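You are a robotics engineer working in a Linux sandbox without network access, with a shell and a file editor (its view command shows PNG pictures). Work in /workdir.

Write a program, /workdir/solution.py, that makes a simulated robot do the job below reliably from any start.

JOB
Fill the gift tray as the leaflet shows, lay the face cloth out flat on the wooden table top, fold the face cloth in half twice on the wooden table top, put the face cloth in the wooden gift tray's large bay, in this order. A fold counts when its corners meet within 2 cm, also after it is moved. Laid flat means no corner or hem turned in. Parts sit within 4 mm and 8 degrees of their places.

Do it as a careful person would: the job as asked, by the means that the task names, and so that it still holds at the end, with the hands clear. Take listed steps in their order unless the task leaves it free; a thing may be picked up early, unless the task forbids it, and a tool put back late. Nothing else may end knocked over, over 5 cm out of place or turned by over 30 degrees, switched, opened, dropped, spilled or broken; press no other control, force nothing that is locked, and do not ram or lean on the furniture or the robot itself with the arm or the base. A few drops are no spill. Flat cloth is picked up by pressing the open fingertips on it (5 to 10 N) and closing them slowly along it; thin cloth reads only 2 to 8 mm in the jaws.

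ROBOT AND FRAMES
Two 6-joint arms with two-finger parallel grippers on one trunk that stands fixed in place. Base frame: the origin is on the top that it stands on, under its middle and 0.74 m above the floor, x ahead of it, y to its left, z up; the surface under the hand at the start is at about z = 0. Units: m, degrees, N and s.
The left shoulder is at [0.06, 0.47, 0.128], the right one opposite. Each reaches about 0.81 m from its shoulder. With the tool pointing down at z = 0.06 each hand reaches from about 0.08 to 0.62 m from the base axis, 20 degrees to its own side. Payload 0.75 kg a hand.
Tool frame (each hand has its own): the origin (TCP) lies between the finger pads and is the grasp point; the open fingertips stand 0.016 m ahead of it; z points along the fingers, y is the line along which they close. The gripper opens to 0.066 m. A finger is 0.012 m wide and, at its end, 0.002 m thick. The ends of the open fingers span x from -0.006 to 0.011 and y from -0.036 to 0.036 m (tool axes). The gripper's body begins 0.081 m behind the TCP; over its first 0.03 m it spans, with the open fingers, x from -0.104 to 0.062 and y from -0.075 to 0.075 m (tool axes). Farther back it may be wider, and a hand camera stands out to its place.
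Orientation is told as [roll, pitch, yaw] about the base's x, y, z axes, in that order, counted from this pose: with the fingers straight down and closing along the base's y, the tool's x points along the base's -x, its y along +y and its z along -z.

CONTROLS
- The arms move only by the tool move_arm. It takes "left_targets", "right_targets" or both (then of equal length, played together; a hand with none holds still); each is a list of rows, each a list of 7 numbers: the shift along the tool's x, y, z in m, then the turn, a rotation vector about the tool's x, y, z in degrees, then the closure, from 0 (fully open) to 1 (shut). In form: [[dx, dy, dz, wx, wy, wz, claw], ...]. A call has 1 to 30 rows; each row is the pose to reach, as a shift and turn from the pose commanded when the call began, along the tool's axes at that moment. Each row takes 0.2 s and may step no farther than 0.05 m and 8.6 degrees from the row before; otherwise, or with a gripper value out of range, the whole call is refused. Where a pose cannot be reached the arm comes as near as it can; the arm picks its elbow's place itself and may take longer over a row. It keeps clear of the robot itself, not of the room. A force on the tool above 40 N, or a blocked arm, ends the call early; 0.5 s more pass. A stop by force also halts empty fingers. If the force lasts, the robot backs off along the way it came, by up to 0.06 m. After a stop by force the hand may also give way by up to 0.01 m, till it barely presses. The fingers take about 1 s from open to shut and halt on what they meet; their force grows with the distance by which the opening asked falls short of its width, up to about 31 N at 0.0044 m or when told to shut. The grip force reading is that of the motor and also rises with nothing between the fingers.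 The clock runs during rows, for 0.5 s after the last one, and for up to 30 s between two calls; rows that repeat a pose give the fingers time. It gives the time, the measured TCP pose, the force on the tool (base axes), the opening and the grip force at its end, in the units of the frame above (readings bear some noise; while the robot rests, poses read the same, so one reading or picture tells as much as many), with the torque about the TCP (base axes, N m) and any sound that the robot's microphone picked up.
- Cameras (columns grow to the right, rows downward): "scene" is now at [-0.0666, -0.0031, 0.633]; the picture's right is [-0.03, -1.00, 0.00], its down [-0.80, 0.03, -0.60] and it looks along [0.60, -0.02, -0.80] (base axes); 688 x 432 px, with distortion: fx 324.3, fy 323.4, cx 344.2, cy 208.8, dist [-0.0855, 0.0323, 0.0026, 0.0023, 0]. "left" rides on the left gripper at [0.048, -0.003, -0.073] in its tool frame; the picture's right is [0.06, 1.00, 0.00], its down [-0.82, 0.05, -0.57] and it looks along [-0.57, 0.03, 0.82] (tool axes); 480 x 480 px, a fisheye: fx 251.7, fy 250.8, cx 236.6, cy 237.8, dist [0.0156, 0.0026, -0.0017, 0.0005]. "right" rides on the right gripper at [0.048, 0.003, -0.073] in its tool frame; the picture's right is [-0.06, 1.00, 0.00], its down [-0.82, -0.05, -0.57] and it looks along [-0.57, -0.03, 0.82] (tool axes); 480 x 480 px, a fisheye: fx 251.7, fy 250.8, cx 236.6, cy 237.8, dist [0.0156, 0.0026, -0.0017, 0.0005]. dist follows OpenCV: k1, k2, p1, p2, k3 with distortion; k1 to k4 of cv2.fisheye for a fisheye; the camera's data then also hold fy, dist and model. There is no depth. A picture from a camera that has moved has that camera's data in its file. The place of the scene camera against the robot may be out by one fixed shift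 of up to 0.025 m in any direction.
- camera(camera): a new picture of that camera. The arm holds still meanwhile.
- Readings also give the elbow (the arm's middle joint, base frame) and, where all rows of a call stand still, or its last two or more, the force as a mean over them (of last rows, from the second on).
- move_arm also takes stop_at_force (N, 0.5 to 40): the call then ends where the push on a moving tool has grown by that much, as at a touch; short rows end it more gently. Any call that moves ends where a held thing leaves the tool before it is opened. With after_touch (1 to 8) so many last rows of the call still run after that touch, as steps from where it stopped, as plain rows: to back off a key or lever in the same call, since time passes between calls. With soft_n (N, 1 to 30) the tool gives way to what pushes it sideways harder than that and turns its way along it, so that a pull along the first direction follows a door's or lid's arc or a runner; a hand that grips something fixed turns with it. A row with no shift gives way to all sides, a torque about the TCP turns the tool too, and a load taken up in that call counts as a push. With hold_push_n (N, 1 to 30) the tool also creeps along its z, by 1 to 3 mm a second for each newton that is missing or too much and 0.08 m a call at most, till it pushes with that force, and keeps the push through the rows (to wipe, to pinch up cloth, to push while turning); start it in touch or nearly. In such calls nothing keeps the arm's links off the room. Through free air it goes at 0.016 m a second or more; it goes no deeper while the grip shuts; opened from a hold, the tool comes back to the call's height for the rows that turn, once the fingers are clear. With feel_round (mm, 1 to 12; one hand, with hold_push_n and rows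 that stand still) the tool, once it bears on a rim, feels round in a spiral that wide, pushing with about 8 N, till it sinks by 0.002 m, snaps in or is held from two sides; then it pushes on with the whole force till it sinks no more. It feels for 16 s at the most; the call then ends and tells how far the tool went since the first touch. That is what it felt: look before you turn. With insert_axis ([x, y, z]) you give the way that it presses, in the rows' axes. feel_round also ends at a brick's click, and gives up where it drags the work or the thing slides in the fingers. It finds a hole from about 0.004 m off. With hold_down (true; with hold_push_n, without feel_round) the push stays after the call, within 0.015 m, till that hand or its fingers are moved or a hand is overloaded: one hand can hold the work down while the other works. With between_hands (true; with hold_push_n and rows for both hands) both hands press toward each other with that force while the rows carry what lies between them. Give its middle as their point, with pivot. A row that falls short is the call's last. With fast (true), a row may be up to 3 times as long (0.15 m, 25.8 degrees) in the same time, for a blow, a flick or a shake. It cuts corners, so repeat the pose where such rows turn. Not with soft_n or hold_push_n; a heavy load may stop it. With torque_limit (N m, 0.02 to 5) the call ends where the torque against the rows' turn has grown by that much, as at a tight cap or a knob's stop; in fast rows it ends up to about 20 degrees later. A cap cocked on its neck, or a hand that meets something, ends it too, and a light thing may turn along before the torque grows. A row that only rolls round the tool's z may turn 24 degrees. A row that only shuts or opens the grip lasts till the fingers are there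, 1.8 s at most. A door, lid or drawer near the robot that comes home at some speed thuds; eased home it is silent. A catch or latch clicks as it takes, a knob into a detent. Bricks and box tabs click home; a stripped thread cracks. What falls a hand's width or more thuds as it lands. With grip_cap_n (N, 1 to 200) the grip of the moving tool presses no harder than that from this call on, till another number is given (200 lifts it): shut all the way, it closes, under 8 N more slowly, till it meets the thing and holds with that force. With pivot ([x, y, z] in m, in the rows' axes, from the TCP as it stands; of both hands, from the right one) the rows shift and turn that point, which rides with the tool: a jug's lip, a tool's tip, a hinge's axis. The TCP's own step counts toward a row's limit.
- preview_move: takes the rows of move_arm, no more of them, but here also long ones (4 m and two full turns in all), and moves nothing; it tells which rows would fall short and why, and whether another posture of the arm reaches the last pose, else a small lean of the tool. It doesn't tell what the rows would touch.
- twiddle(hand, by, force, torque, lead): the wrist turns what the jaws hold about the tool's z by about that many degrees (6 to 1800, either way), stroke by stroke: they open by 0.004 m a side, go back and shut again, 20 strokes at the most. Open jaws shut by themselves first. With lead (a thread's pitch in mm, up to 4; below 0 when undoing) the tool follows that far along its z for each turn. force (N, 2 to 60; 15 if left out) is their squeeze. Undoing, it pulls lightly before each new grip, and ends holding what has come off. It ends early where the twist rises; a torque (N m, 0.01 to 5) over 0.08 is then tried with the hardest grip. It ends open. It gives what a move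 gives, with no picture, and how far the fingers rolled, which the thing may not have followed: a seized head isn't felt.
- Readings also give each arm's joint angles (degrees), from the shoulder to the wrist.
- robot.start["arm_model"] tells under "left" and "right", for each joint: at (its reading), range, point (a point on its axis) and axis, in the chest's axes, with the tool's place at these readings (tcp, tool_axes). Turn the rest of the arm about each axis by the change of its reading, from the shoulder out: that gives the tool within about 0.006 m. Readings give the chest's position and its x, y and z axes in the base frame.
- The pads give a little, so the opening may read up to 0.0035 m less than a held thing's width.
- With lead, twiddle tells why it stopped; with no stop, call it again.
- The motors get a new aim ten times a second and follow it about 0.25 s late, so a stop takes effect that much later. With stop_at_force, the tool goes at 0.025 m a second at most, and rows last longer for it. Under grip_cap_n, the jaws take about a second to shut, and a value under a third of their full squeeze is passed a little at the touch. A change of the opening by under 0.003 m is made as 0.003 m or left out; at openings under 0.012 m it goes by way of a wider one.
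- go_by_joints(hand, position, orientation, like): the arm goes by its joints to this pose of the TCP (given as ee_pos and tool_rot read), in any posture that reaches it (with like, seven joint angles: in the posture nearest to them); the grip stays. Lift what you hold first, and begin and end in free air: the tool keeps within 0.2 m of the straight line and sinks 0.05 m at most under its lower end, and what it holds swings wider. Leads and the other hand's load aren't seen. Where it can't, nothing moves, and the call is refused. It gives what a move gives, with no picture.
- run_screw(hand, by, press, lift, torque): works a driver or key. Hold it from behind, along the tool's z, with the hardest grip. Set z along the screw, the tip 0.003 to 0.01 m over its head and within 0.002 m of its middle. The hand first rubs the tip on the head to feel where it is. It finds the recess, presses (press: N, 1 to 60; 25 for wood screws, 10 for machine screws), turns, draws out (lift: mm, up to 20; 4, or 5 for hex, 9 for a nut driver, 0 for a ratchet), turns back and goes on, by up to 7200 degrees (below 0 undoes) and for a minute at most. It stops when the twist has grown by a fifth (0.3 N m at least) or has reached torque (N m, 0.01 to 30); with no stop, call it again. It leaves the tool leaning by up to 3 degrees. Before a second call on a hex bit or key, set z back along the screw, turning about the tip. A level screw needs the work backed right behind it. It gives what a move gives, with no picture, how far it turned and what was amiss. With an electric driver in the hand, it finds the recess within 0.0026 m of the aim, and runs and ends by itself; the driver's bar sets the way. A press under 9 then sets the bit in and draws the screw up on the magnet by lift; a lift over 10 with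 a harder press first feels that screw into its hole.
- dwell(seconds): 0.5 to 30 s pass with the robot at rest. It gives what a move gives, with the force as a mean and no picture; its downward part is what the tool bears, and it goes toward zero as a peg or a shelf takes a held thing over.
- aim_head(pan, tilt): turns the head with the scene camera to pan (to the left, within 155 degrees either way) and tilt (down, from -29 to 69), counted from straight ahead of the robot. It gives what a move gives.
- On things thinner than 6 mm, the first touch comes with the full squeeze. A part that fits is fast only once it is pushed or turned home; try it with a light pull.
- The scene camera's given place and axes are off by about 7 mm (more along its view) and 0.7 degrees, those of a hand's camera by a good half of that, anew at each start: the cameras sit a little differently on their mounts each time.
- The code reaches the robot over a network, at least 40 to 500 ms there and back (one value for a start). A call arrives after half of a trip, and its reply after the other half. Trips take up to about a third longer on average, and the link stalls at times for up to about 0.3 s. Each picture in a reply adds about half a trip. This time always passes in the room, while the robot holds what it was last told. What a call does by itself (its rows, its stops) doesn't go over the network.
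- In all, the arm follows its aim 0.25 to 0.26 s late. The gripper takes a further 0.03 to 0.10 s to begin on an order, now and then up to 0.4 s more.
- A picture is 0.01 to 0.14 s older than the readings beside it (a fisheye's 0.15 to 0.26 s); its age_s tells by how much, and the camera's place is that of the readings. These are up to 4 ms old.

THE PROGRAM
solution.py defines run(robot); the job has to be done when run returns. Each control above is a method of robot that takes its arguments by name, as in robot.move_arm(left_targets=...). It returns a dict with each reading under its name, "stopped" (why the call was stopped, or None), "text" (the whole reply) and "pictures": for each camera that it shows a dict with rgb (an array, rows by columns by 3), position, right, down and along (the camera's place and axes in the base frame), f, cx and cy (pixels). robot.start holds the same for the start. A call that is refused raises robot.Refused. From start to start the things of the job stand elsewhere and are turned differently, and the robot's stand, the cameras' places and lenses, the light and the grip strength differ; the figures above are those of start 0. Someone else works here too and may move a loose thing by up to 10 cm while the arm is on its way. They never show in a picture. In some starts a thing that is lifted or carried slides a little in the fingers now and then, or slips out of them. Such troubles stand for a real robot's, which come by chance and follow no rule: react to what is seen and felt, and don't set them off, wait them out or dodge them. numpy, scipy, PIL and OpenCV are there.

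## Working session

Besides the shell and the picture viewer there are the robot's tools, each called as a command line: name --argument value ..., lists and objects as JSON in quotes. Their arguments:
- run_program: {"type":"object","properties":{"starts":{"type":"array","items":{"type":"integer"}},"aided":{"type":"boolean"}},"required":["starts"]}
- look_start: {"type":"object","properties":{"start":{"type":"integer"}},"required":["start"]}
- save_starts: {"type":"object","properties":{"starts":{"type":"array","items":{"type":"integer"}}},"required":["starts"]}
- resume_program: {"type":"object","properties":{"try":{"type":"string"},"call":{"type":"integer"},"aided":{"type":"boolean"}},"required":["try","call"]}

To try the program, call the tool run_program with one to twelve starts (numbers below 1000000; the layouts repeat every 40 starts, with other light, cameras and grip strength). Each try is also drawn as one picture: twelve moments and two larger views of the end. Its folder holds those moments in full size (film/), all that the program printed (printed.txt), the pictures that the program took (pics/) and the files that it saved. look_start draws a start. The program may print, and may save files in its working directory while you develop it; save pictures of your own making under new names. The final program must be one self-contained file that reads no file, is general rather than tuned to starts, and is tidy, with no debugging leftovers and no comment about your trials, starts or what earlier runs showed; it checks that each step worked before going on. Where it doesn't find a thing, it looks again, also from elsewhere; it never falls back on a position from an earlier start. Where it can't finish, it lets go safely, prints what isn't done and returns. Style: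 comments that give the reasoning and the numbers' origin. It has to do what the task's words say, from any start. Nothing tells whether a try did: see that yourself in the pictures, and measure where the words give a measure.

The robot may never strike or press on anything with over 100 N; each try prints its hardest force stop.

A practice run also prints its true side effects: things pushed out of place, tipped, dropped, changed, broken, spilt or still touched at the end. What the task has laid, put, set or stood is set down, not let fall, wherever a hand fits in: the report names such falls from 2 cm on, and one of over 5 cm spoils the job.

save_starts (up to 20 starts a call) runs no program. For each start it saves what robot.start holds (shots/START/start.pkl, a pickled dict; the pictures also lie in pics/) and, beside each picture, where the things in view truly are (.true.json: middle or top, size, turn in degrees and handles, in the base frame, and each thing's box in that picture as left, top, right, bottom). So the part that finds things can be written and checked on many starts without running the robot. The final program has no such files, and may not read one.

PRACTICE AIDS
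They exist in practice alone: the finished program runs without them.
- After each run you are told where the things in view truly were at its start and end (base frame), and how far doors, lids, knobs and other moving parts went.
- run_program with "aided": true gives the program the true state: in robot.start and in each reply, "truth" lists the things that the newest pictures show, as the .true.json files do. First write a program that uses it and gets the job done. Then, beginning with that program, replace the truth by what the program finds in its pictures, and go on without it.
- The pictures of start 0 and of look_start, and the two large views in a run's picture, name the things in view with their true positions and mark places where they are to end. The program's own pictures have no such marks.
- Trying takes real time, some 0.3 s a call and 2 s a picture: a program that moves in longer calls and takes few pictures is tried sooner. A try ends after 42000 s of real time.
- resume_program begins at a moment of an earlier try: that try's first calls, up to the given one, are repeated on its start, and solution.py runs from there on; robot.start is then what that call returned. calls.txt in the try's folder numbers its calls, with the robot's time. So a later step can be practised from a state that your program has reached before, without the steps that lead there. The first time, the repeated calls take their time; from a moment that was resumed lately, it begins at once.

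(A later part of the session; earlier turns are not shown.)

```bash
cd /workdir && cat src/e_cal.py src/f_parts.py src/dbgtools.py
```

```text
from d_arm import *
# ----------------------------------------------------------------------------
# Calibration.  Fingers and cameras lie millimetres and degrees from where they
# are read, but the pockets leave little more than 1 mm a side.  The tray, whose
# shape is known, serves as the target for all three cameras.
# ----------------------------------------------------------------------------
HEAD = dict(pan=8, tilt=55)     # shows the tray and the whole free table at once
REST = {'left': pose((0.20, 0.62, 0.24), down(20)), 'right': pose((0.22, -0.50, 0.26), down(0))}


def park(body, *arms):
    """Takes the hands up and aside, out of the head camera's way."""
    goals = {}
    for arm in arms:
        up = arm.aim.copy()
        up[2, 3] = max(up[2, 3], 0.14)
        goals[arm] = [(up if arm.reaches(up) else None, None), (REST[arm.side], None)]
    body.move(goals)


def find_tray(view, rest=()):
    """The tray's pose by the view's camera pose; that may be well off, so the tray may come out tilted."""
    T, share = search(view, TRAY, (0.004, 0.03), range(0, 360, 10), list(rest), tilt=4, rise=0.015)
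    return T if share > 0.4 else None


def levelled(T):
    return flat_pose(T[:2, 3], 0, yaw_of(T))


def sight_tray(body, arm, tray):
    """One picture of the tray from a hand: the tool's reading and the camera's pose in the tray's frame."""
    view = body.look(arm)
    fingers = arm.fingers(view.tool)
    # The error is mostly a turn of the camera, so the tray is first swung into place about the lens.
    found = match(view, TRAY, [tray], fingers, 45)[0]
    a, b = (unit(apply(T, TRAY.pivot) - view.T[:3, 3]) for T in (found, tray))
    start = nudged(view.T, np.r_[0, 0, 0, np.degrees(np.cross(a, b))])
    _, share, count = fit(view, lambda x: (nudged(start, x), [(TRAY, tray)] + fingers),
                          [0.015] * 3 + [4] * 3, (14, 10, 7, 5, 3, 2, 2))
    log('sight', arm.side, '%.2f' % share, count); keep(view, [(TRAY, tray)] + fingers, 'sight')  #dbg
    return (view.read, np.linalg.inv(tray) @ view.T) if share > 0.45 and count > 80 else None


def find_mount(body, arm):
    """Where the camera sits on its hand, from where it sees the fingertips."""
    view = body.look(arm)
    fingers = arm.fingers(view.tool)
    x, share, _ = fit(view, lambda x: (view.tool @ nudged(arm.told_mount, np.r_[x, 0, 0, 0]), fingers),
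                      [0.005] * 3, (30, 20, 12, 6, 3, 2))
    log('mount', arm.side, mm(x), '%.2f' % share); keep(view, fingers, 'mount')  #dbg
    if share > 0.6:
        arm.mount = nudged(arm.told_mount, np.r_[x, 0, 0, 0])
    return share > 0.6


def solve_errors(body, sightings, tray):
    """Fits the arms' errors and the tray's pose to the sightings.  Gives the latter and the worst misfit."""
    mounts = {arm: arm.mount for arm in body.arms}
    # Per arm: joint zeros, a shift, the camera's turn about the fingertips, its remaining shift.
    spread = np.r_[0.03, 0.03, 2, np.tile([1, 0.5, 0.5, 2.5, 2, 2] + [0.004] * 3 + [0.4] * 3 + [0.0004] * 3, 2)]

    def residuals(z):
        x = z * spread
        placed = nudged(tray, np.r_[x[:2], 0, 0, 0, x[2]])
        out = []
        for arm, e in zip(body.arms, x[3:].reshape(2, -1)):
            arm.zero_errors, arm.shift = e[:6], e[6:9]
            arm.mount = nudged(pose(FINGERTIP), np.r_[e[12:], e[9:12]]) @ pose(-FINGERTIP) @ mounts[arm]
            for read, camera in sightings[arm]:
                # A fit knows best where the tray lies in the picture, so the misfit is taken at the tray.
                seen = arm.true(read) @ arm.mount @ np.linalg.inv(camera)
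                d = offset(seen @ pose(TRAY.pivot), placed @ pose(TRAY.pivot))
                far = np.linalg.norm(camera[:3, 3] - TRAY.pivot) / 0.25
                out.append(d / (far * vec(0.001, 0.001, 0.001, 0.25, 0.25, 0.2)))
        return np.concatenate(out + [z]), placed

    z = least_squares(lambda z: residuals(z)[0], np.zeros(len(spread)), loss='soft_l1', f_scale=2).x
    misfit, tray = residuals(z)
    for arm in body.arms:
        arm.aim = arm.pose
        log('cal', arm.side, arm.zero_errors.round(1), mm(arm.shift), mmdeg(offset(arm.mount, arm.told_mount)))  #dbg
    log('misfit', np.abs(misfit[:-len(z)]).reshape(-1, 6).max(1).round(1), 'tray', mm(tray[:2, 3]), '%.1f' % yaw_of(tray))  #dbg
    return tray, np.abs(misfit[:-len(z)]).max()


def calibrate(body):
    """Finds the true poses of hands and cameras.  Gives the tray's pose."""
    left, right = body.arms
    for pan in (HEAD['pan'], 35, -25):
        body.robot.aim_head(pan=pan, tilt=HEAD['tilt'])
        park(body, left, right)
        body.scene_pose = None
        tray = find_tray(body.look())
        if tray is None:
            continue
        tray = levelled(tray)
        x, y = apply(tray, TRAY.pivot / 2)[:2]
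        # Views from several sides tell the joints' errors apart; the last ones are from where the cloth is folded.
        stations = [(left, (x - 0.02, y, 0.20), down(0)), (left, (x, y + 0.06, 0.17), down(-70)),
                    (left, (x - 0.03, y - 0.03, 0.15), down(0, 15)), (left, (x, y - 0.12, 0.17), down(60)),
                    (left, (0.26, 0.10, 0.16), down(70)), (right, (0.40, -0.14, 0.20), down(95, 15, 95)),
                    (right, (0.27, 0.04, 0.17), down(85, 15, 85)), (right, (0.18, -0.16, 0.22), down(60, 10, 60))]
        sightings, mounted = {left: [], right: []}, set()
        for arm, p, R in stations:
            if arm is right and not np.allclose(left.aim, REST['left']):
                park(body, left)
            if not arm.reaches(pose(p, R)):
                continue
            body.go(arm, pose(p, R), opening=FULL_OPENING)
            if arm not in mounted and find_mount(body, arm):
                mounted.add(arm)
            sighting = sight_tray(body, arm, tray)
            sightings[arm] += [sighting] if sighting else []
        park(body, left, right)
        if len(mounted) < 2 or len(sightings[left]) < 3 or len(sightings[right]) < 2:
            continue
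        tray, misfit = solve_errors(body, sightings, tray)
        body.robot.aim_head(**HEAD)
        view = body.look()
        seen = find_tray(view)
        # A large misfit, or a tray that isn't where the head sees it, means that it was moved meanwhile.
        if seen is not None and misfit < 6 and np.linalg.norm(seen[:2, 3] - tray[:2, 3]) < 0.045:
            start = tray @ np.linalg.inv(seen) @ view.T
            fit(view, lambda x: (nudged(start, x), [(TRAY, tray)]), [0.01] * 3 + [1] * 3, (3, 2, 2))
            body.scene_pose = view.T
            log('scene cam', mmdeg(offset(view.T, view.told))); keep(view, [(TRAY, tray)], 'scene')  #dbg
            return tray
    raise Trouble('the gift tray was not found')
from e_cal import *
# ----------------------------------------------------------------------------
# Filling the tray, in the leaflet's order: the dish into the oblong pocket, the
# soap onto the dish, the tin into the round pocket, all with their tops up.
# ----------------------------------------------------------------------------
LEAN = 15           # the hand leans back from the leaflet, which stands right behind the parts
GRIP_DEPTH = 0.012  # fingertips below a part's top: they stay clear of the rim that it goes into
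GRIP_FORCE = 14     # some twenty times a part's weight, and gentle on the soap
CARRY_HEIGHT = 0.055    # of a part's foot: just over the tray's walls and the other parts


class Part:
    def __init__(self, name, model, width, height, areas, spot, seat, rim):
        self.name, self.model, self.width, self.height = name, model, width, height
        self.areas = areas                          # of its colour patch, m2
        self.spot, self.seat, self.rim = spot, seat, rim    # its place in the tray; heights of floor and rim there
        self.round = model is TIN
        self.pose = None                            # where it was seen last


class Filler:
    def __init__(self, body, tray):
        self.body, self.arm, self.tray = body, body.left, tray
        self.dish, self.soap, self.tin = self.parts = [
            Part('soap dish', DISH, 0.0555, 0.032, (0.001, 0.014), OBLONG_POCKET, FLOOR, INSERT_TOP),
            Part('soap', SOAP, 0.043, 0.026, (0.0004, 0.008), OBLONG_POCKET, FLOOR + SLATS, FLOOR + 0.032),
            Part('tin', TIN, 0.046, 0.034, (0.0003, 0.003), ROUND_POCKET, FLOOR, INSERT_TOP)]

    # ---- seeing ----

    def others(self, part=None):
        return [(TRAY, self.tray)] + [(p.model, p.pose) for p in self.parts if p is not part and p.pose is not None]

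    def track_tray(self, view, extra):
        """Brings the tray's pose up to date, as this very camera sees it."""
        rest = self.others()[1:] + extra
        T, share, count = fit_pose(view, TRAY, self.tray, rest, 0.003, 0.4, 1, (6, 4, 2, 2))
        log('   tray %.2f %d' % (share, count), mmdeg(offset(T, self.tray)))  #dbg
        if share < 0.4 or count < 40:
            return False
        for part in self.parts:
            if self.in_place(part):
                part.pose = T @ np.linalg.inv(self.tray) @ part.pose
        self.tray = T
        return True

    def place_of(self, part, near):
        """The part's pose in its place, turned as little as may be from the pose `near`."""
        base = self.tray @ pose(at(part.spot, part.seat))
        if part is self.soap and self.in_place(self.dish):
            seen = np.linalg.inv(self.tray) @ self.dish.pose
            base = self.tray @ flat_pose(seen[:2, 3], part.seat, yaw_of(seen))
        spin = yaw_of(np.linalg.inv(base) @ near)
        return base @ pose(np.zeros(3), turn(UP * (spin if part.round else 180 * round(spin / 180))))

    def in_place(self, part):
        """Seated, with a margin to the 4 mm and 8 degrees that are allowed."""
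        if part.pose is None:
            return False
        d = offset(part.pose, self.place_of(part, part.pose))
        return np.linalg.norm(d[:2]) < 0.0032 and abs(d[2]) < 0.0025 and np.linalg.norm(d[3:]) < 5

    def find(self, view, part, extra=()):
        T, share = search(view, part.model, part.areas, [0] if part.round else range(0, 180, 15),
                          self.others(part) + list(extra), z=0.006, tilt=6, rise=0.008)
        log('find', part.name, '%.2f' % share, None if T is None else mm(T[:3, 3]))  #dbg
        return T if share > 0.45 and -0.015 < T[2, 3] < 0.055 else None

    def survey(self):
        """Looks for the tray and the parts that are not yet in it, with the head."""
        park(self.body, self.arm)
        view = self.body.look()
        _, share, _ = fit_pose(view, TRAY, self.tray, self.others()[1:], 0.001, 0.1, 0.3, (2,))
        if share < 0.5:
            found = find_tray(view)
            if found is not None:
                moved = levelled(found) @ np.linalg.inv(self.tray)
                for part in [p for p in self.parts if self.in_place(p)]:
                    part.pose = moved @ part.pose
                self.tray = levelled(found)
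        for part in [p for p in self.parts if not self.in_place(p)]:
            part.pose = None
            part.pose = self.find(view, part)

    def follow(self, view, part, guess, reach):
        """Fits the part near where it should be.  None if it isn't there."""
        rest = self.others(part) + self.arm.fingers(view.tool)
        best = fit_pose(view, part.model, guess, rest, 0.004, 4, 4)
        if best[1] < 0.6:
            spins = [0] if part.round else [0, -12, 12]
            start = match(view, part.model, [guess @ pose(np.zeros(3), turn(UP * a)) for a in spins], rest, reach)[0]
            best = max(best, fit_pose(view, part.model, start, rest, 0.008, 8, 8, (14, 10, 6, 4, 2, 2)),
                       key=lambda result: result[1])
        log('   see', part.name, '%.2f %d' % best[1:], mmdeg(offset(best[0], guess)), 'tilt %.1f' % tilt_of(best[0])); keep(view, [(part.model, best[0])] + rest, part.name, (0, 1))  #dbg
        return best[0] if best[1] > 0.45 and best[2] > 20 else None

    # ---- picking ----

    def clearance(self, tool, opening, part):
        """Least gap between the fingers and the things around."""
        points = apply(tool, finger_model(opening, -0.025, 0.016).points)
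        return min((apply(np.linalg.inv(T), points) @ s.normals.T - s.levels).max(1).min()
                   for model, T in self.others(part) for s in model.solids[:1])

    def choose_grip(self, part, opening):
        """The tool's pose in the part's frame: across its width, where the fingers have room."""
        outward = heading(part.pose[:3, 3] - self.arm.shoulder)
        grips = []
        for spin in range(0, 360, 15) if part.round else (90, 270):
            for lean in (LEAN, 25, 5):
                grip = pose(UP * (part.height - GRIP_DEPTH), down(spin, lean, spin)) @ pose(-FINGERTIP)
                tool = part.pose @ grip
                if all(self.arm.reaches(pose(UP * z) @ tool) for z in (0, 0.08)):
                    awkward = abs(wrap(heading(-tool[:2, 0]) - outward / 2)) + 4 * abs(lean - LEAN)
                    grips.append((min(self.clearance(tool, opening, part), 0.006) - 0.00004 * awkward, grip))
        if not grips:
            raise Trouble('the %s is out of reach' % part.name)
        return max(grips, key=lambda g: g[0])[1]

    def travel(self, T, height, **options):
        """Up to `height` (of the TCP), across, and down to T."""
        here = self.arm.aim
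        return self.body.go(self.arm, pose(UP * max(0, height - here[2, 3])) @ here,
                            pose(UP * max(0, height - T[2, 3])) @ T, T, **options)

    def pick(self, part):
        """Takes the part.  Gives its pose in the tool frame, or None if it wasn't there to be taken."""
        body, arm = self.body, self.arm
        opening = min(part.width + 0.012, FULL_OPENING)
        # Look from 6 cm above, then with the fingertips just over its top, till it lies between them.
        rise = 0.065
        for _ in range(6):
            if rise > 0.05:
                grip = self.choose_grip(part, opening)
                self.travel(pose(UP * rise) @ part.pose @ grip, 0.10, opening=opening)
            else:
                body.go(arm, pose(rise * part.pose[:3, 2]) @ part.pose @ grip)
                body.settle([arm])
            view = body.look(arm)
            before, part.pose = part.pose, self.follow(view, part, part.pose, 30)
            if part.pose is None:
                part.pose, rise = self.find(view, part, arm.fingers(view.tool)), 0.065
                if part.pose is None:
                    return None
                continue
            d = offset(part.pose @ grip, before @ grip)
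            if rise < 0.05 and np.linalg.norm(d[:3]) < 0.003 and np.linalg.norm(d[3:]) < 5:
                break
            if np.linalg.norm(d[:3]) < 0.02:
                grip, rise = self.choose_grip(part, opening) if rise > 0.05 else grip, GRIP_DEPTH + 0.012
        else:
            return None
        stopped = body.go(arm, part.pose @ grip, step=0.005, stop_at_force=8)
        if not stopped or np.linalg.norm(offset(arm.pose, part.pose @ grip)[:3]) < 0.004:
            body.grip(arm, 0, grip_cap_n=GRIP_FORCE)
            if self.holds(part):
                held, part.pose = np.linalg.inv(arm.pose) @ part.pose, None
                held[1, 3] -= apply(held, UP * (part.height - GRIP_DEPTH))[1]   # the jaws have centred it
                return held
        self.let_go(part)
        return None

    def holds(self, part):
        return abs(self.arm.width - part.width + 0.001) < 0.004     # the pads give, so it reads a little less

    def let_go(self, part):
        self.body.grip(self.arm, max(part.width + 0.011, self.arm.width))
        self.body.go(self.arm, pose(UP * 0.05) @ self.arm.pose, step=0.012)

    # ---- placing ----

    def see_held(self, part, held):
        """The held part and the tray in one picture, so that the camera's own errors drop out."""
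        if not self.holds(part):
            return None
        view = self.body.look(self.arm)
        T = self.follow(view, part, view.tool @ held, 40)
        if T is not None:
            held = np.linalg.inv(view.tool) @ T
        self.tray_seen = self.track_tray(view, [(part.model, view.tool @ held)] + self.arm.fingers(view.tool))
        return held

    def put(self, part, held):
        """Sets the held part into its place and lets go."""
        body, arm = self.body, self.arm
        # It is turned so that the hand ends up facing ahead, as near as the part's symmetry allows.
        ahead = pose(np.zeros(3), down(0, LEAN)) @ held

        def tool_at(z):
            return pose(UP * (z - part.seat)) @ self.place_of(part, ahead) @ np.linalg.inv(held)

        over = CARRY_HEIGHT + 0.01 * (part is not self.dish)
        self.travel(tool_at(over), tool_at(over)[2, 3], step=0.025)
        hover = part.rim + 0.004
        z = over
        for _ in range(14):
            held = self.see_held(part, held)
            if held is None:
                return
            d = offset(arm.pose @ held, self.place_of(part, arm.pose @ held))
            log('put', part.name, mmdeg(d))  #dbg
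            lined_up = self.tray_seen and np.linalg.norm(d[:2]) < 0.0008 and np.linalg.norm(d[3:]) < 1.5
            if d[2] < 0.002 and z < hover and np.linalg.norm(d[:2]) < 0.003:
                break
            if z == hover and lined_up:
                # Down till it stands; the aim lies 2 mm lower to make sure of the touch.
                z = part.seat - 0.002
                body.go(arm, tool_at(z), step=0.0025, stop_at_force=5, touching=True)
            else:
                z = hover if self.tray_seen else over
                body.go(arm, tool_at(z), step=0.012)
                body.settle([arm], 0.0006)
        else:
            body.go(arm, pose(-UP * 0.06) @ arm.aim, step=0.004, stop_at_force=5, touching=True)
        part.pose = arm.pose @ held
        self.let_go(part)
        view = body.look(arm)
        self.track_tray(view, arm.fingers(view.tool))
        part.pose = self.follow(view, part, part.pose, 30)

    def fill(self):
        self.survey()
        for part in self.parts:
            for _ in range(6):
                if part.pose is None:
                    self.survey()
                if self.in_place(part):
                    break
                held = None if part.pose is None else self.pick(part)
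                if held is not None:
                    self.put(part, held)
                    log('RESULT', part.name, None if part.pose is None else mmdeg(offset(part.pose, self.place_of(part, part.pose))))  #dbg
            if not self.in_place(part):
                raise Trouble('the %s is not in its place' % part.name)
"""Development only: logging and overlays."""
import time, pickle
_f=None; _t0=time.time(); KEPT=[]; STATE={'calls':0,'time':0,'truth':{}}
def log(*a):
    global _f
    if _f is None: _f=open('log.txt','w')
    print('%3d %5.1f'%(STATE['calls'],STATE['time']),*a,file=_f,flush=True)
def mm(v): return '['+' '.join('%.1f'%(1000*x) for x in v)+']'
def mmdeg(d): return mm(d[:3])+'('+' '.join('%.1f'%x for x in d[3:])+')'
def keep(view,scene,tag,fitted=(0,),marks=()):
    im=np.clip(view.rgb,0,255).astype(np.uint8)[:,:,::-1].copy(); k=2
    im=cv2.resize(im,None,fx=k,fy=k,interpolation=cv2.INTER_CUBIC)
    pt=lambda a:tuple(int(round(((q+.5)*k-.5)*16)) for q in a)
    for w in (fitted if scene else ()):
        P,n,f,wt=find_edges(view,[scene[w]]+scene[:w]+scene[w+1:],2); u=view.project(apply(scene[w][1],P))
        for a,b in zip(u,f):
            g=np.linalg.norm(a-b); cv2.circle(im,pt(a),20,(0,0,255) if np.isnan(g) else (0,255,0) if g<1 else (0,255,255),-1,cv2.LINE_AA,4)
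    for i,P in enumerate(marks):
        for a in view.project(np.atleast_2d(P)): cv2.circle(im,pt(a),36,[(0,255,0),(0,0,255),(255,255,0),(0,255,255)][i%4],-1,cv2.LINE_AA,4)
    if view.fisheye: im=cv2.rotate(im,cv2.ROTATE_180)
    KEPT.append(tag); cv2.imwrite('k%03d_%s.jpg'%(STATE['calls'],tag.replace(' ','')),im,[1,88])
class Spy:
    def __init__(s,robot): s._r=robot; s.start=robot.start; s.Refused=robot.Refused; s._see(robot.start)
    def _see(s,r):
        STATE['time']=r.get('time',STATE['time']); STATE['reply']=r
        for t in r.get('truth') or []: STATE['truth'][t['name']]=t
    def __getattr__(s,n):
        f=getattr(s._r,n)
        def g(**k):
            r=f(**k); STATE['calls']+=1; s._see(r); return r
        return g
def checkpoint(name,*objs):
    body=objs[0]; r=body.robot; body.robot=None; pickle.dump((STATE['calls'],objs),open('cp_%s.pkl'%name,'wb')); body.robot=r; log('CHECKPOINT',name)
def restore(robot,path):
    n,objs=pickle.load(open('/workdir/runs/'+path,'rb')); objs[0].robot=Spy(robot); STATE['calls']=n; return objs
def truth(name):
    return STATE['truth'].get(name)
```

run_program --starts '[0,3]' --aided true

```text
start 0: the program crashed; ended at 140 s after 99 calls; force stops 0; side effects: none; picture: runs/023_start0/film.png
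truly, at the start (base frame, m): wooden gift tray middle [0.31, 0.455, 0.018], turned -90.0 degrees; slatted soap dish middle [0.486, 0.535, 0.024], turned -90.0 degrees; blossom bath soap middle [0.486, 0.445, 0.021], turned -90.0 degrees; hand balm tin middle [0.479, 0.377, 0.025], turned -112.0 degrees; face cloth middle [0.468, -0.38, 0.007], its own corners [[0.454, -0.43, 0.008], [0.617, -0.527, 0.024], [0.384, -0.352, 0.008], [0.354, -0.215, 0.003]], 63% lying open; wooden table top top [0.346, 0.12, 0.0], turned -90.0 degrees; wooden gift tray's large bay top [0.31, 0.502, 0.006], turned -90.0 degrees; gift board middle [0.486, 0.45, 0.004], turned -90.0 degrees; bath gift leaflet middle [0.636, 0.55, 0.133], turned -90.0 degrees; microwave door middle [0.346, -0.804, 0.311], turned to 0.0 degrees (shut 0.0, open 100.0)
truly, at the end (base frame, m): wooden gift tray middle [0.31, 0.455, 0.018], turned -90.0 degrees; slatted soap dish middle [0.486, 0.535, 0.024], turned -90.0 degrees; blossom bath soap middle [0.486, 0.445, 0.021], turned -90.0 degrees; hand balm tin middle [0.479, 0.377, 0.025], turned -112.0 degrees; face cloth middle [0.468, -0.38, 0.007], its own corners [[0.454, -0.43, 0.008], [0.617, -0.527, 0.024], [0.384, -0.352, 0.008], [0.354, -0.215, 0.003]], 63% lying open; wooden table top top [0.346, 0.12, 0.0], turned -90.0 degrees; wooden gift tray's large bay top [0.31, 0.502, 0.006], turned -90.0 degrees; microwave door middle [0.346, -0.804, 0.311], turned to 0.0 degrees (shut 0.0, open 100.0); gift board middle [0.486, 0.45, 0.004], turned -90.0 degrees; microwave turntable middle [0.511, -0.812, 0.219], turned to 0.0 degrees (shut 0.0, open 90.0)
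truly, parts that move: microwave door turns from 0 (shut) to 100 (open) degrees: 0 at the start, 0 to 0 on the way, 0 at the end; microwave turntable turns from 0 (shut) to 90 (open) degrees: 0 at the start, 0 to 0 on the way, 0 at the end
Traceback (most recent call last):
  File "solution.py", line 4, in run
    body=Body(Spy(robot)); tray=calibrate(body); checkpoint('cal',body,tray)
                                ~~~~~~~~~^^^^^^
  File "/workdir/src/prog.py", line 820, in calibrate
    raise Trouble('the gift tray was not found')
prog.Trouble: the gift tray was not found

start 3: the program crashed; ended at 138 s after 99 calls; force stops 0; side effects: none; picture: runs/023_start3/film.png
truly, at the start (base frame, m): wooden gift tray middle [0.316, 0.44, 0.018], turned -90.0 degrees; slatted soap dish middle [0.485, 0.568, 0.024], turned -19.0 degrees; blossom bath soap middle [0.486, 0.445, 0.021], turned -90.0 degrees; hand balm tin middle [0.486, 0.36, 0.025], turned -90.0 degrees; face cloth middle [0.404, -0.328, 0.007], its own corners [[0.391, -0.378, 0.008], [0.556, -0.472, 0.024], [0.319, -0.301, 0.008], [0.287, -0.164, 0.003]], 62% lying open; wooden table top top [0.346, 0.12, 0.0], turned -90.0 degrees; wooden gift tray's large bay top [0.316, 0.487, 0.006], turned -90.0 degrees; gift board middle [0.486, 0.45, 0.004], turned -90.0 degrees
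truly, at the end (base frame, m): wooden gift tray middle [0.316, 0.44, 0.018], turned -90.0 degrees; slatted soap dish middle [0.485, 0.568, 0.024], turned -19.0 degrees; blossom bath soap middle [0.486, 0.445, 0.021], turned -90.0 degrees; hand balm tin middle [0.486, 0.36, 0.025], turned -90.0 degrees; face cloth middle [0.404, -0.328, 0.007], its own corners [[0.391, -0.378, 0.008], [0.556, -0.472, 0.024], [0.319, -0.301, 0.008], [0.287, -0.164, 0.003]], 62% lying open; wooden table top top [0.346, 0.12, 0.0], turned -90.0 degrees; wooden gift tray's large bay top [0.316, 0.487, 0.006], turned -90.0 degrees; microwave door middle [0.346, -0.804, 0.311], turned to 0.0 degrees (shut 0.0, open 100.0); gift board middle [0.486, 0.45, 0.004], turned -90.0 degrees
truly, parts that move: microwave door turns from 0 (shut) to 100 (open) degrees: 0 at the start, 0 to 0 on the way, 0 at the end
Traceback (most recent call last):
  File "solution.py", line 4, in run
    body=Body(Spy(robot)); tray=calibrate(body); checkpoint('cal',body,tray)
                                ~~~~~~~~~^^^^^^
  File "/workdir/src/prog.py", line 820, in calibrate
    raise Trouble('the gift tray was not found')
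prog.Trouble: the gift tray was not found
```

```bash
cd /workdir && head -60 runs/023_start0/log.txt; ls runs/023_start0; cat tmp/ks.py
```

```text
  2   3.9    l 9 aim [200.0 620.0 240.0] err [1.9 -1.6 -5.7](-0.5 -0.7 -0.2) w 0.0659 
  2   3.9    r 9 aim [220.0 -500.0 260.0] err [0.6 0.4 2.1](0.3 -0.5 0.2) w 0.0659 
  4   6.8    l 7 aim [301.1 405.3 200.0] err [0.4 3.7 -2.0](0.7 0.1 -0.1) w 0.0659 
  6   7.9 mount left [-3.9 -2.0 4.8] 0.89
  7   7.9 sight left 0.78 624
  8  11.8    l 11 aim [321.1 465.3 170.0] err [1.4 -0.4 2.4](-0.1 -0.3 0.2) w 0.0659 
 10  12.9 sight left 0.80 609
 11  16.3    l 11 aim [291.1 375.3 150.0] err [-0.6 -0.2 2.0](0.5 -0.4 -0.2) w 0.0659 
 13  17.5 sight left 0.79 452
 14  20.7    l 10 aim [321.1 285.3 170.0] err [0.2 0.7 -0.9](0.4 0.0 0.0) w 0.0659 
 16  21.9 sight left 0.76 598
 17  24.1    l 5 aim [260.0 100.0 160.0] err [-1.0 -1.7 -4.1](0.7 0.2 -0.2) w 0.0659 
 19  25.2 sight left 0.74 617
 20  29.4    l 15 aim [200.0 620.0 240.0] err [-2.2 -2.0 -2.2](-1.1 -0.9 0.1) w 0.0659 
 21  33.1    r 15 aim [400.0 -140.0 200.0] err [-3.9 -1.8 -6.1](-1.3 0.5 0.2) w 0.0659 
 23  34.3 mount right [-1.1 4.1 0.6] 0.97
 24  34.3 sight right 0.52 291
 25  37.0    r 6 aim [270.0 40.0 170.0] err [-2.1 -0.2 -4.9](-0.6 -0.0 0.7) w 0.0659 
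 27  38.2 sight right 0.72 551
 28  40.6    r 6 aim [180.0 -160.0 220.0] err [0.1 3.6 3.3](0.3 -0.1 -0.2) w 0.0659 
 30  41.8 sight right 0.48 292
 31  45.3    l 11 aim [200.0 620.0 240.0] err [0.7 0.7 0.9](-0.2 0.0 -0.4) w 0.0659 
 31  45.3    r 11 aim [220.0 -500.0 260.0] err [-0.3 3.7 1.6](1.0 -0.2 0.0) w 0.0659 
 31  45.3 cal left [ 1.2 -0.1  0.  -3.3 -0.1  1. ] [0.5 2.2 -0.0] [-3.7 -2.1 5.0](-0.1 -0.1 0.0)
 31  45.3 cal right [-0.6 -0.3  0.2  2.2  0.1 -0.6] [-0.3 -2.2 0.8] [-1.1 3.7 0.6](-0.2 0.1 -0.0)
 31  45.3 misfit [ 0.3  0.5  0.4  0.5  0.3 28.8  4.6 22.2] tray [309.9 455.1] -89.8
 35  50.2    l 2 aim [200.0 620.0 240.0] err [2.5 1.7 2.0](0.2 -0.5 0.1) w 0.0659 
 35  50.2    r 2 aim [220.0 -500.0 260.0] err [-0.2 0.4 2.1](-0.2 -0.1 0.1) w 0.0659 
 37  52.8    l 6 aim [298.4 407.8 200.0] err [1.1 -1.4 3.3](0.8 -0.3 0.1) w 0.0659 
 39  53.9 mount left [-3.9 -2.0 5.0] 0.86
 40  53.9 sight left 0.78 639
 41  57.6    l 11 aim [318.4 467.8 170.0] err [2.0 -2.2 1.2](0.2 -0.5 -0.2) w 0.0659 
 43  58.8 sight left 0.81 648
 44  62.2    l 11 aim [288.4 377.8 150.0] err [2.0 -0.9 0.4](0.0 -0.9 0.0) w 0.0659 
 46  63.5 sight left 0.83 453
 47  66.7    l 10 aim [318.4 287.8 170.0] err [0.1 0.5 -1.8](0.9 -0.1 -0.3) w 0.0659 
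 49  67.9 sight left 0.78 625
 50  70.1    l 5 aim [260.0 100.0 160.0] err [-1.9 3.1 -4.4](0.4 0.5 -0.1) w 0.0659 
 52  71.3 sight left 0.76 626
 53  75.5    l 15 aim [200.0 620.0 240.0] err [2.8 2.8 3.2](-0.5 -1.0 -0.1) w 0.0659 
 54  79.2    r 15 aim [400.0 -140.0 200.0] err [0.3 -4.9 -4.3](-1.3 -0.1 -0.1) w 0.0659 
 56  80.3 mount right [-1.1 4.1 0.6] 0.98
 57  80.3 sight right 0.52 290
 58  83.0    r 6 aim [270.0 40.0 170.0] err [-2.9 4.9 -5.1](-0.5 0.3 0.4) w 0.0659 
 60  84.2 sight right 0.73 578
 61  86.6    r 6 aim [180.0 -160.0 220.0] err [1.0 -0.2 -3.8](-0.2 -0.1 -0.5) w 0.0659 
 63  87.8 sight right 0.54 305
 64  91.2    l 11 aim [200.0 620.0 240.0] err [3.5 2.1 2.0](0.0 -0.6 -0.1) w 0.0659 
 64  91.2    r 11 aim [220.0 -500.0 260.0] err [-4.0 -0.2 -1.8](1.0 0.1 0.0) w 0.0659 
 64  91.2 cal left [ 0.5 -0.1  0.  -3.3 -0.1  1.1] [0.8 -0.2 0.4] [-3.7 -2.1 5.1](-0.1 -0.1 0.0)
 64  91.2 cal right [-0.2 -0.6  0.   1.4  0.9  1. ] [-0.7 0.3 -2.6] [-0.6 3.9 0.9](-0.2 -0.3 0.0)
 64  91.2 misfit [ 0.3  0.3  0.7  1.   0.4 25.1  3.3  0.9] tray [310.2 449.5] -90.5
 68  96.4    l 2 aim [200.0 620.0 240.0] err [0.3 0.0 0.7](0.0 0.2 0.1) w 0.0659 
 68  96.4    r 2 aim [220.0 -500.0 260.0] err [0.6 0.8 0.5](0.0 0.3 -0.1) w 0.0659 
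 70  99.2    l 7 aim [302.5 401.2 200.0] err [-0.7 1.0 1.2](0.4 -0.3 0.1) w 0.0659 
 72 100.3 mount left [-4.0 -2.0 5.0] 0.87
 73 100.3 sight left 0.77 629
 74 104.1    l 11 aim [322.5 461.2 170.0] err [-0.6 -3.9 -1.9](0.1 0.3 -0.3) w 0.0659 
 76 105.3 sight left 0.79 635
 77 108.8    l 11 aim [292.5 371.2 150.0] err [0.8 2.9 0.4](0.6 -0.4 0.1) w 0.0659 
calls.txt
film
film.png
k006_mount.jpg
k007_sight.jpg
k010_sight.jpg
k013_sight.jpg
k016_sight.jpg
k019_sight.jpg
k023_mount.jpg
k024_sight.jpg
k027_sight.jpg
k030_sight.jpg
k039_mount.jpg
k040_sight.jpg
k043_sight.jpg
k046_sight.jpg
k049_sight.jpg
k052_sight.jpg
k056_mount.jpg
k057_sight.jpg
k060_sight.jpg
k063_sight.jpg
k072_mount.jpg
k073_sight.jpg
k076_sight.jpg
k079_sight.jpg
k082_sight.jpg
k085_sight.jpg
k089_mount.jpg
k090_sight.jpg
k093_sight.jpg
k096_sight.jpg
log.txt
pics
printed.txt
solution.py
import sys,glob,cv2,numpy as np,os
# ks.py run pattern[,pattern] cols H [crop x0,y0,x1,y1 as fractions]
run=sorted(glob.glob(f'/workdir/runs/{sys.argv[1]}*'))[-1]; fs=[f for p in sys.argv[2].split(',') for f in sorted(glob.glob(f'{run}/k*{p}*.jpg'))]
cols=int(sys.argv[3]); H=int(sys.argv[4]); ims=[]
for f in fs[:24]:
    im=cv2.imread(f); h,w=im.shape[:2]
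    c=eval(sys.argv[5]) if len(sys.argv)>5 and w!=h else eval(sys.argv[6]) if len(sys.argv)>6 and w==h else (0,0,1,1)
    im=im[int(c[1]*h):int(c[3]*h),int(c[0]*w):int(c[2]*w)]
    k=H/max(im.shape[:2]); im=cv2.resize(im,None,fx=k,fy=k,interpolation=cv2.INTER_AREA); o=np.zeros((H,H,3),np.uint8); o[:im.shape[0],:im.shape[1]]=im[:H,:H]
    cv2.putText(o,os.path.basename(f)[1:-4],(4,16),0,.55,(0,255,255),2); ims.append(o)
while len(ims)%cols: ims.append(np.zeros_like(ims[0]))
cv2.imwrite('/workdir/tmp/m.png',np.vstack([np.hstack(ims[i:i+cols]) for i in range(0,len(ims),cols)]))
```

```bash
cd /workdir && python3 tmp/ks.py 023_start0 024_s,027_s,030_s 3 520; grep -E "cal|misfit|sight r" runs/023_start3/log.txt
```

```text
 24  34.4 sight right 0.63 354
 27  38.2 sight right 0.76 601
 30  41.7 sight right 0.71 293
 31  45.0 cal left [ 0.3 -0.  -0.1 -1.7 -0.9  1. ] [0.3 -1.0 0.1] [2.7 3.9 -4.3](0.2 -0.2 0.0)
 31  45.0 cal right [ 0.2 -0.5  0.   0.7 -0.8 -1.4] [-0.6 1.0 -1.9] [-0.1 -2.7 -2.4](-0.1 -0.1 -0.1)
 31  45.0 misfit [0.3 0.5 1.3 1.3 0.4 7.9 2.8 1.3] tray [319.5 436.3] -90.2
 57  79.7 sight right 0.62 374
 60  83.4 sight right 0.75 596
 63  86.8 sight right 0.67 303
 64  90.2 cal left [ 0.3 -0.  -0.1 -1.7 -0.9  1.1] [0.2 -1.0 0.2] [2.7 3.9 -4.4](0.2 -0.2 0.0)
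 64  90.2 cal right [ 0.2 -0.6 -0.   0.7 -0.6 -1.4] [-0.5 1.0 -1.5] [0.1 -2.8 -1.6](-0.1 -0.1 -0.1)
 64  90.2 misfit [0.2 0.5 0.9 1.1 0.4 8.1 2.8 1.2] tray [319.5 436.0] -90.2
 90 124.8 sight right 0.64 391
 93 128.5 sight right 0.75 595
 96 132.0 sight right 0.68 293
 97 135.3 cal left [ 0.2  0.  -0.1 -1.7 -0.9  1. ] [0.2 -1.3 0.4] [2.7 3.9 -4.4](0.2 -0.2 0.0)
 97 135.3 cal right [ 0.3 -0.5 -0.   0.7 -0.6 -1.4] [-0.5 1.4 -1.9] [-0.1 -2.7 -2.3](-0.1 -0.1 -0.1)
 97 135.3 misfit [0.2 0.4 0.7 1.2 0.2 6.5 3.5 1.1] tray [319.4 435.4] -90.3
```

View /workdir/tmp/m.png

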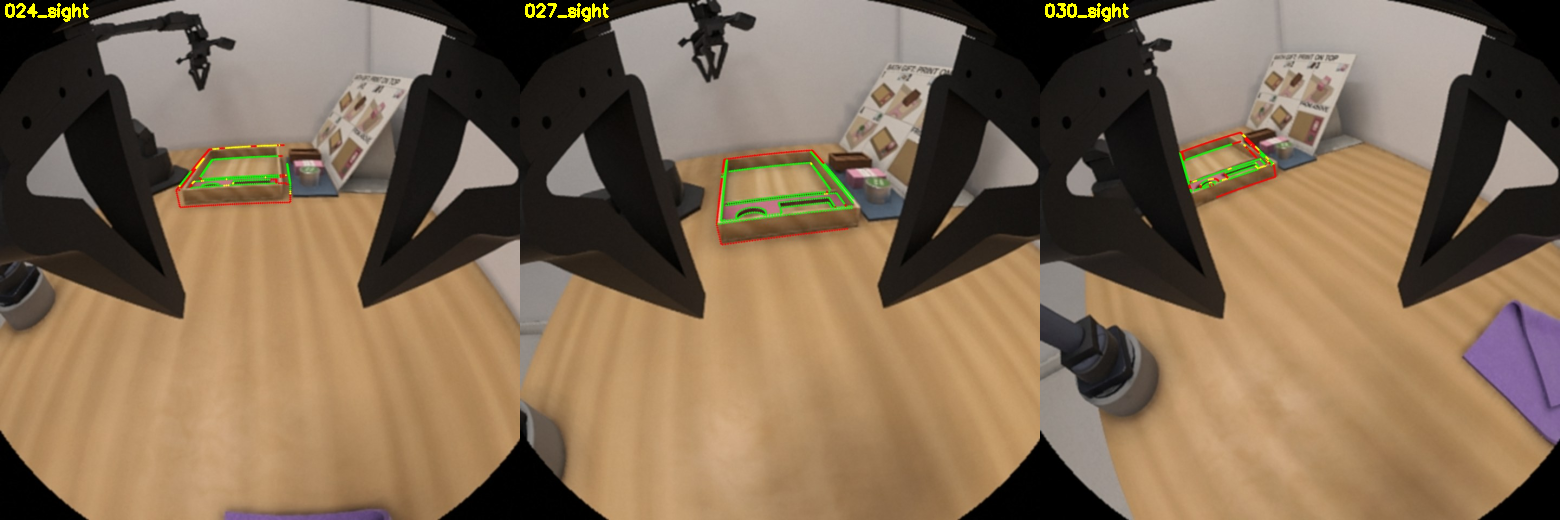

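```bash
cd /workdir && ls runs/023_start0/pics | head -8; cat runs/023_start0/pics/$(ls runs/023_start0/pics | grep json | head -3 | tail -1); echo; head -12 runs/023_start0/calls.txt | cut -c1-200; df -h /workdir | tail -1; du -sh runs
```

```text
000_left.json
000_left.png
000_right.json
000_right.png
000_scene.json
000_scene.png
003_scene.json
003_scene.png
{"position": [-0.0666, -0.0031, 0.633], "right": [-0.0329, -0.9995, 0.0], "down": [-0.8029, 0.0264, -0.5956], "along": [0.5952, -0.0196, -0.8033], "f": 324.3, "cx": 344.2, "cy": 208.8, "fy": 323.4, "dist": [-0.0855, 0.0323, 0.0026, 0.0023, 0], "model": "radial", "age_s": 0.107}
1 1.2 s aim_head
2 3.9 s move_arm
3 4.1 s camera
4 6.8 s move_arm
5 7.9 s dwell
6 8.1 s camera
7 8.4 s camera
8 11.8 s move_arm
9 12.9 s dwell
10 13.1 s camera
11 16.3 s move_arm
12 17.5 s dwell
/dev/vda        252G  2.0G   80G   3% /
440M	runs
```

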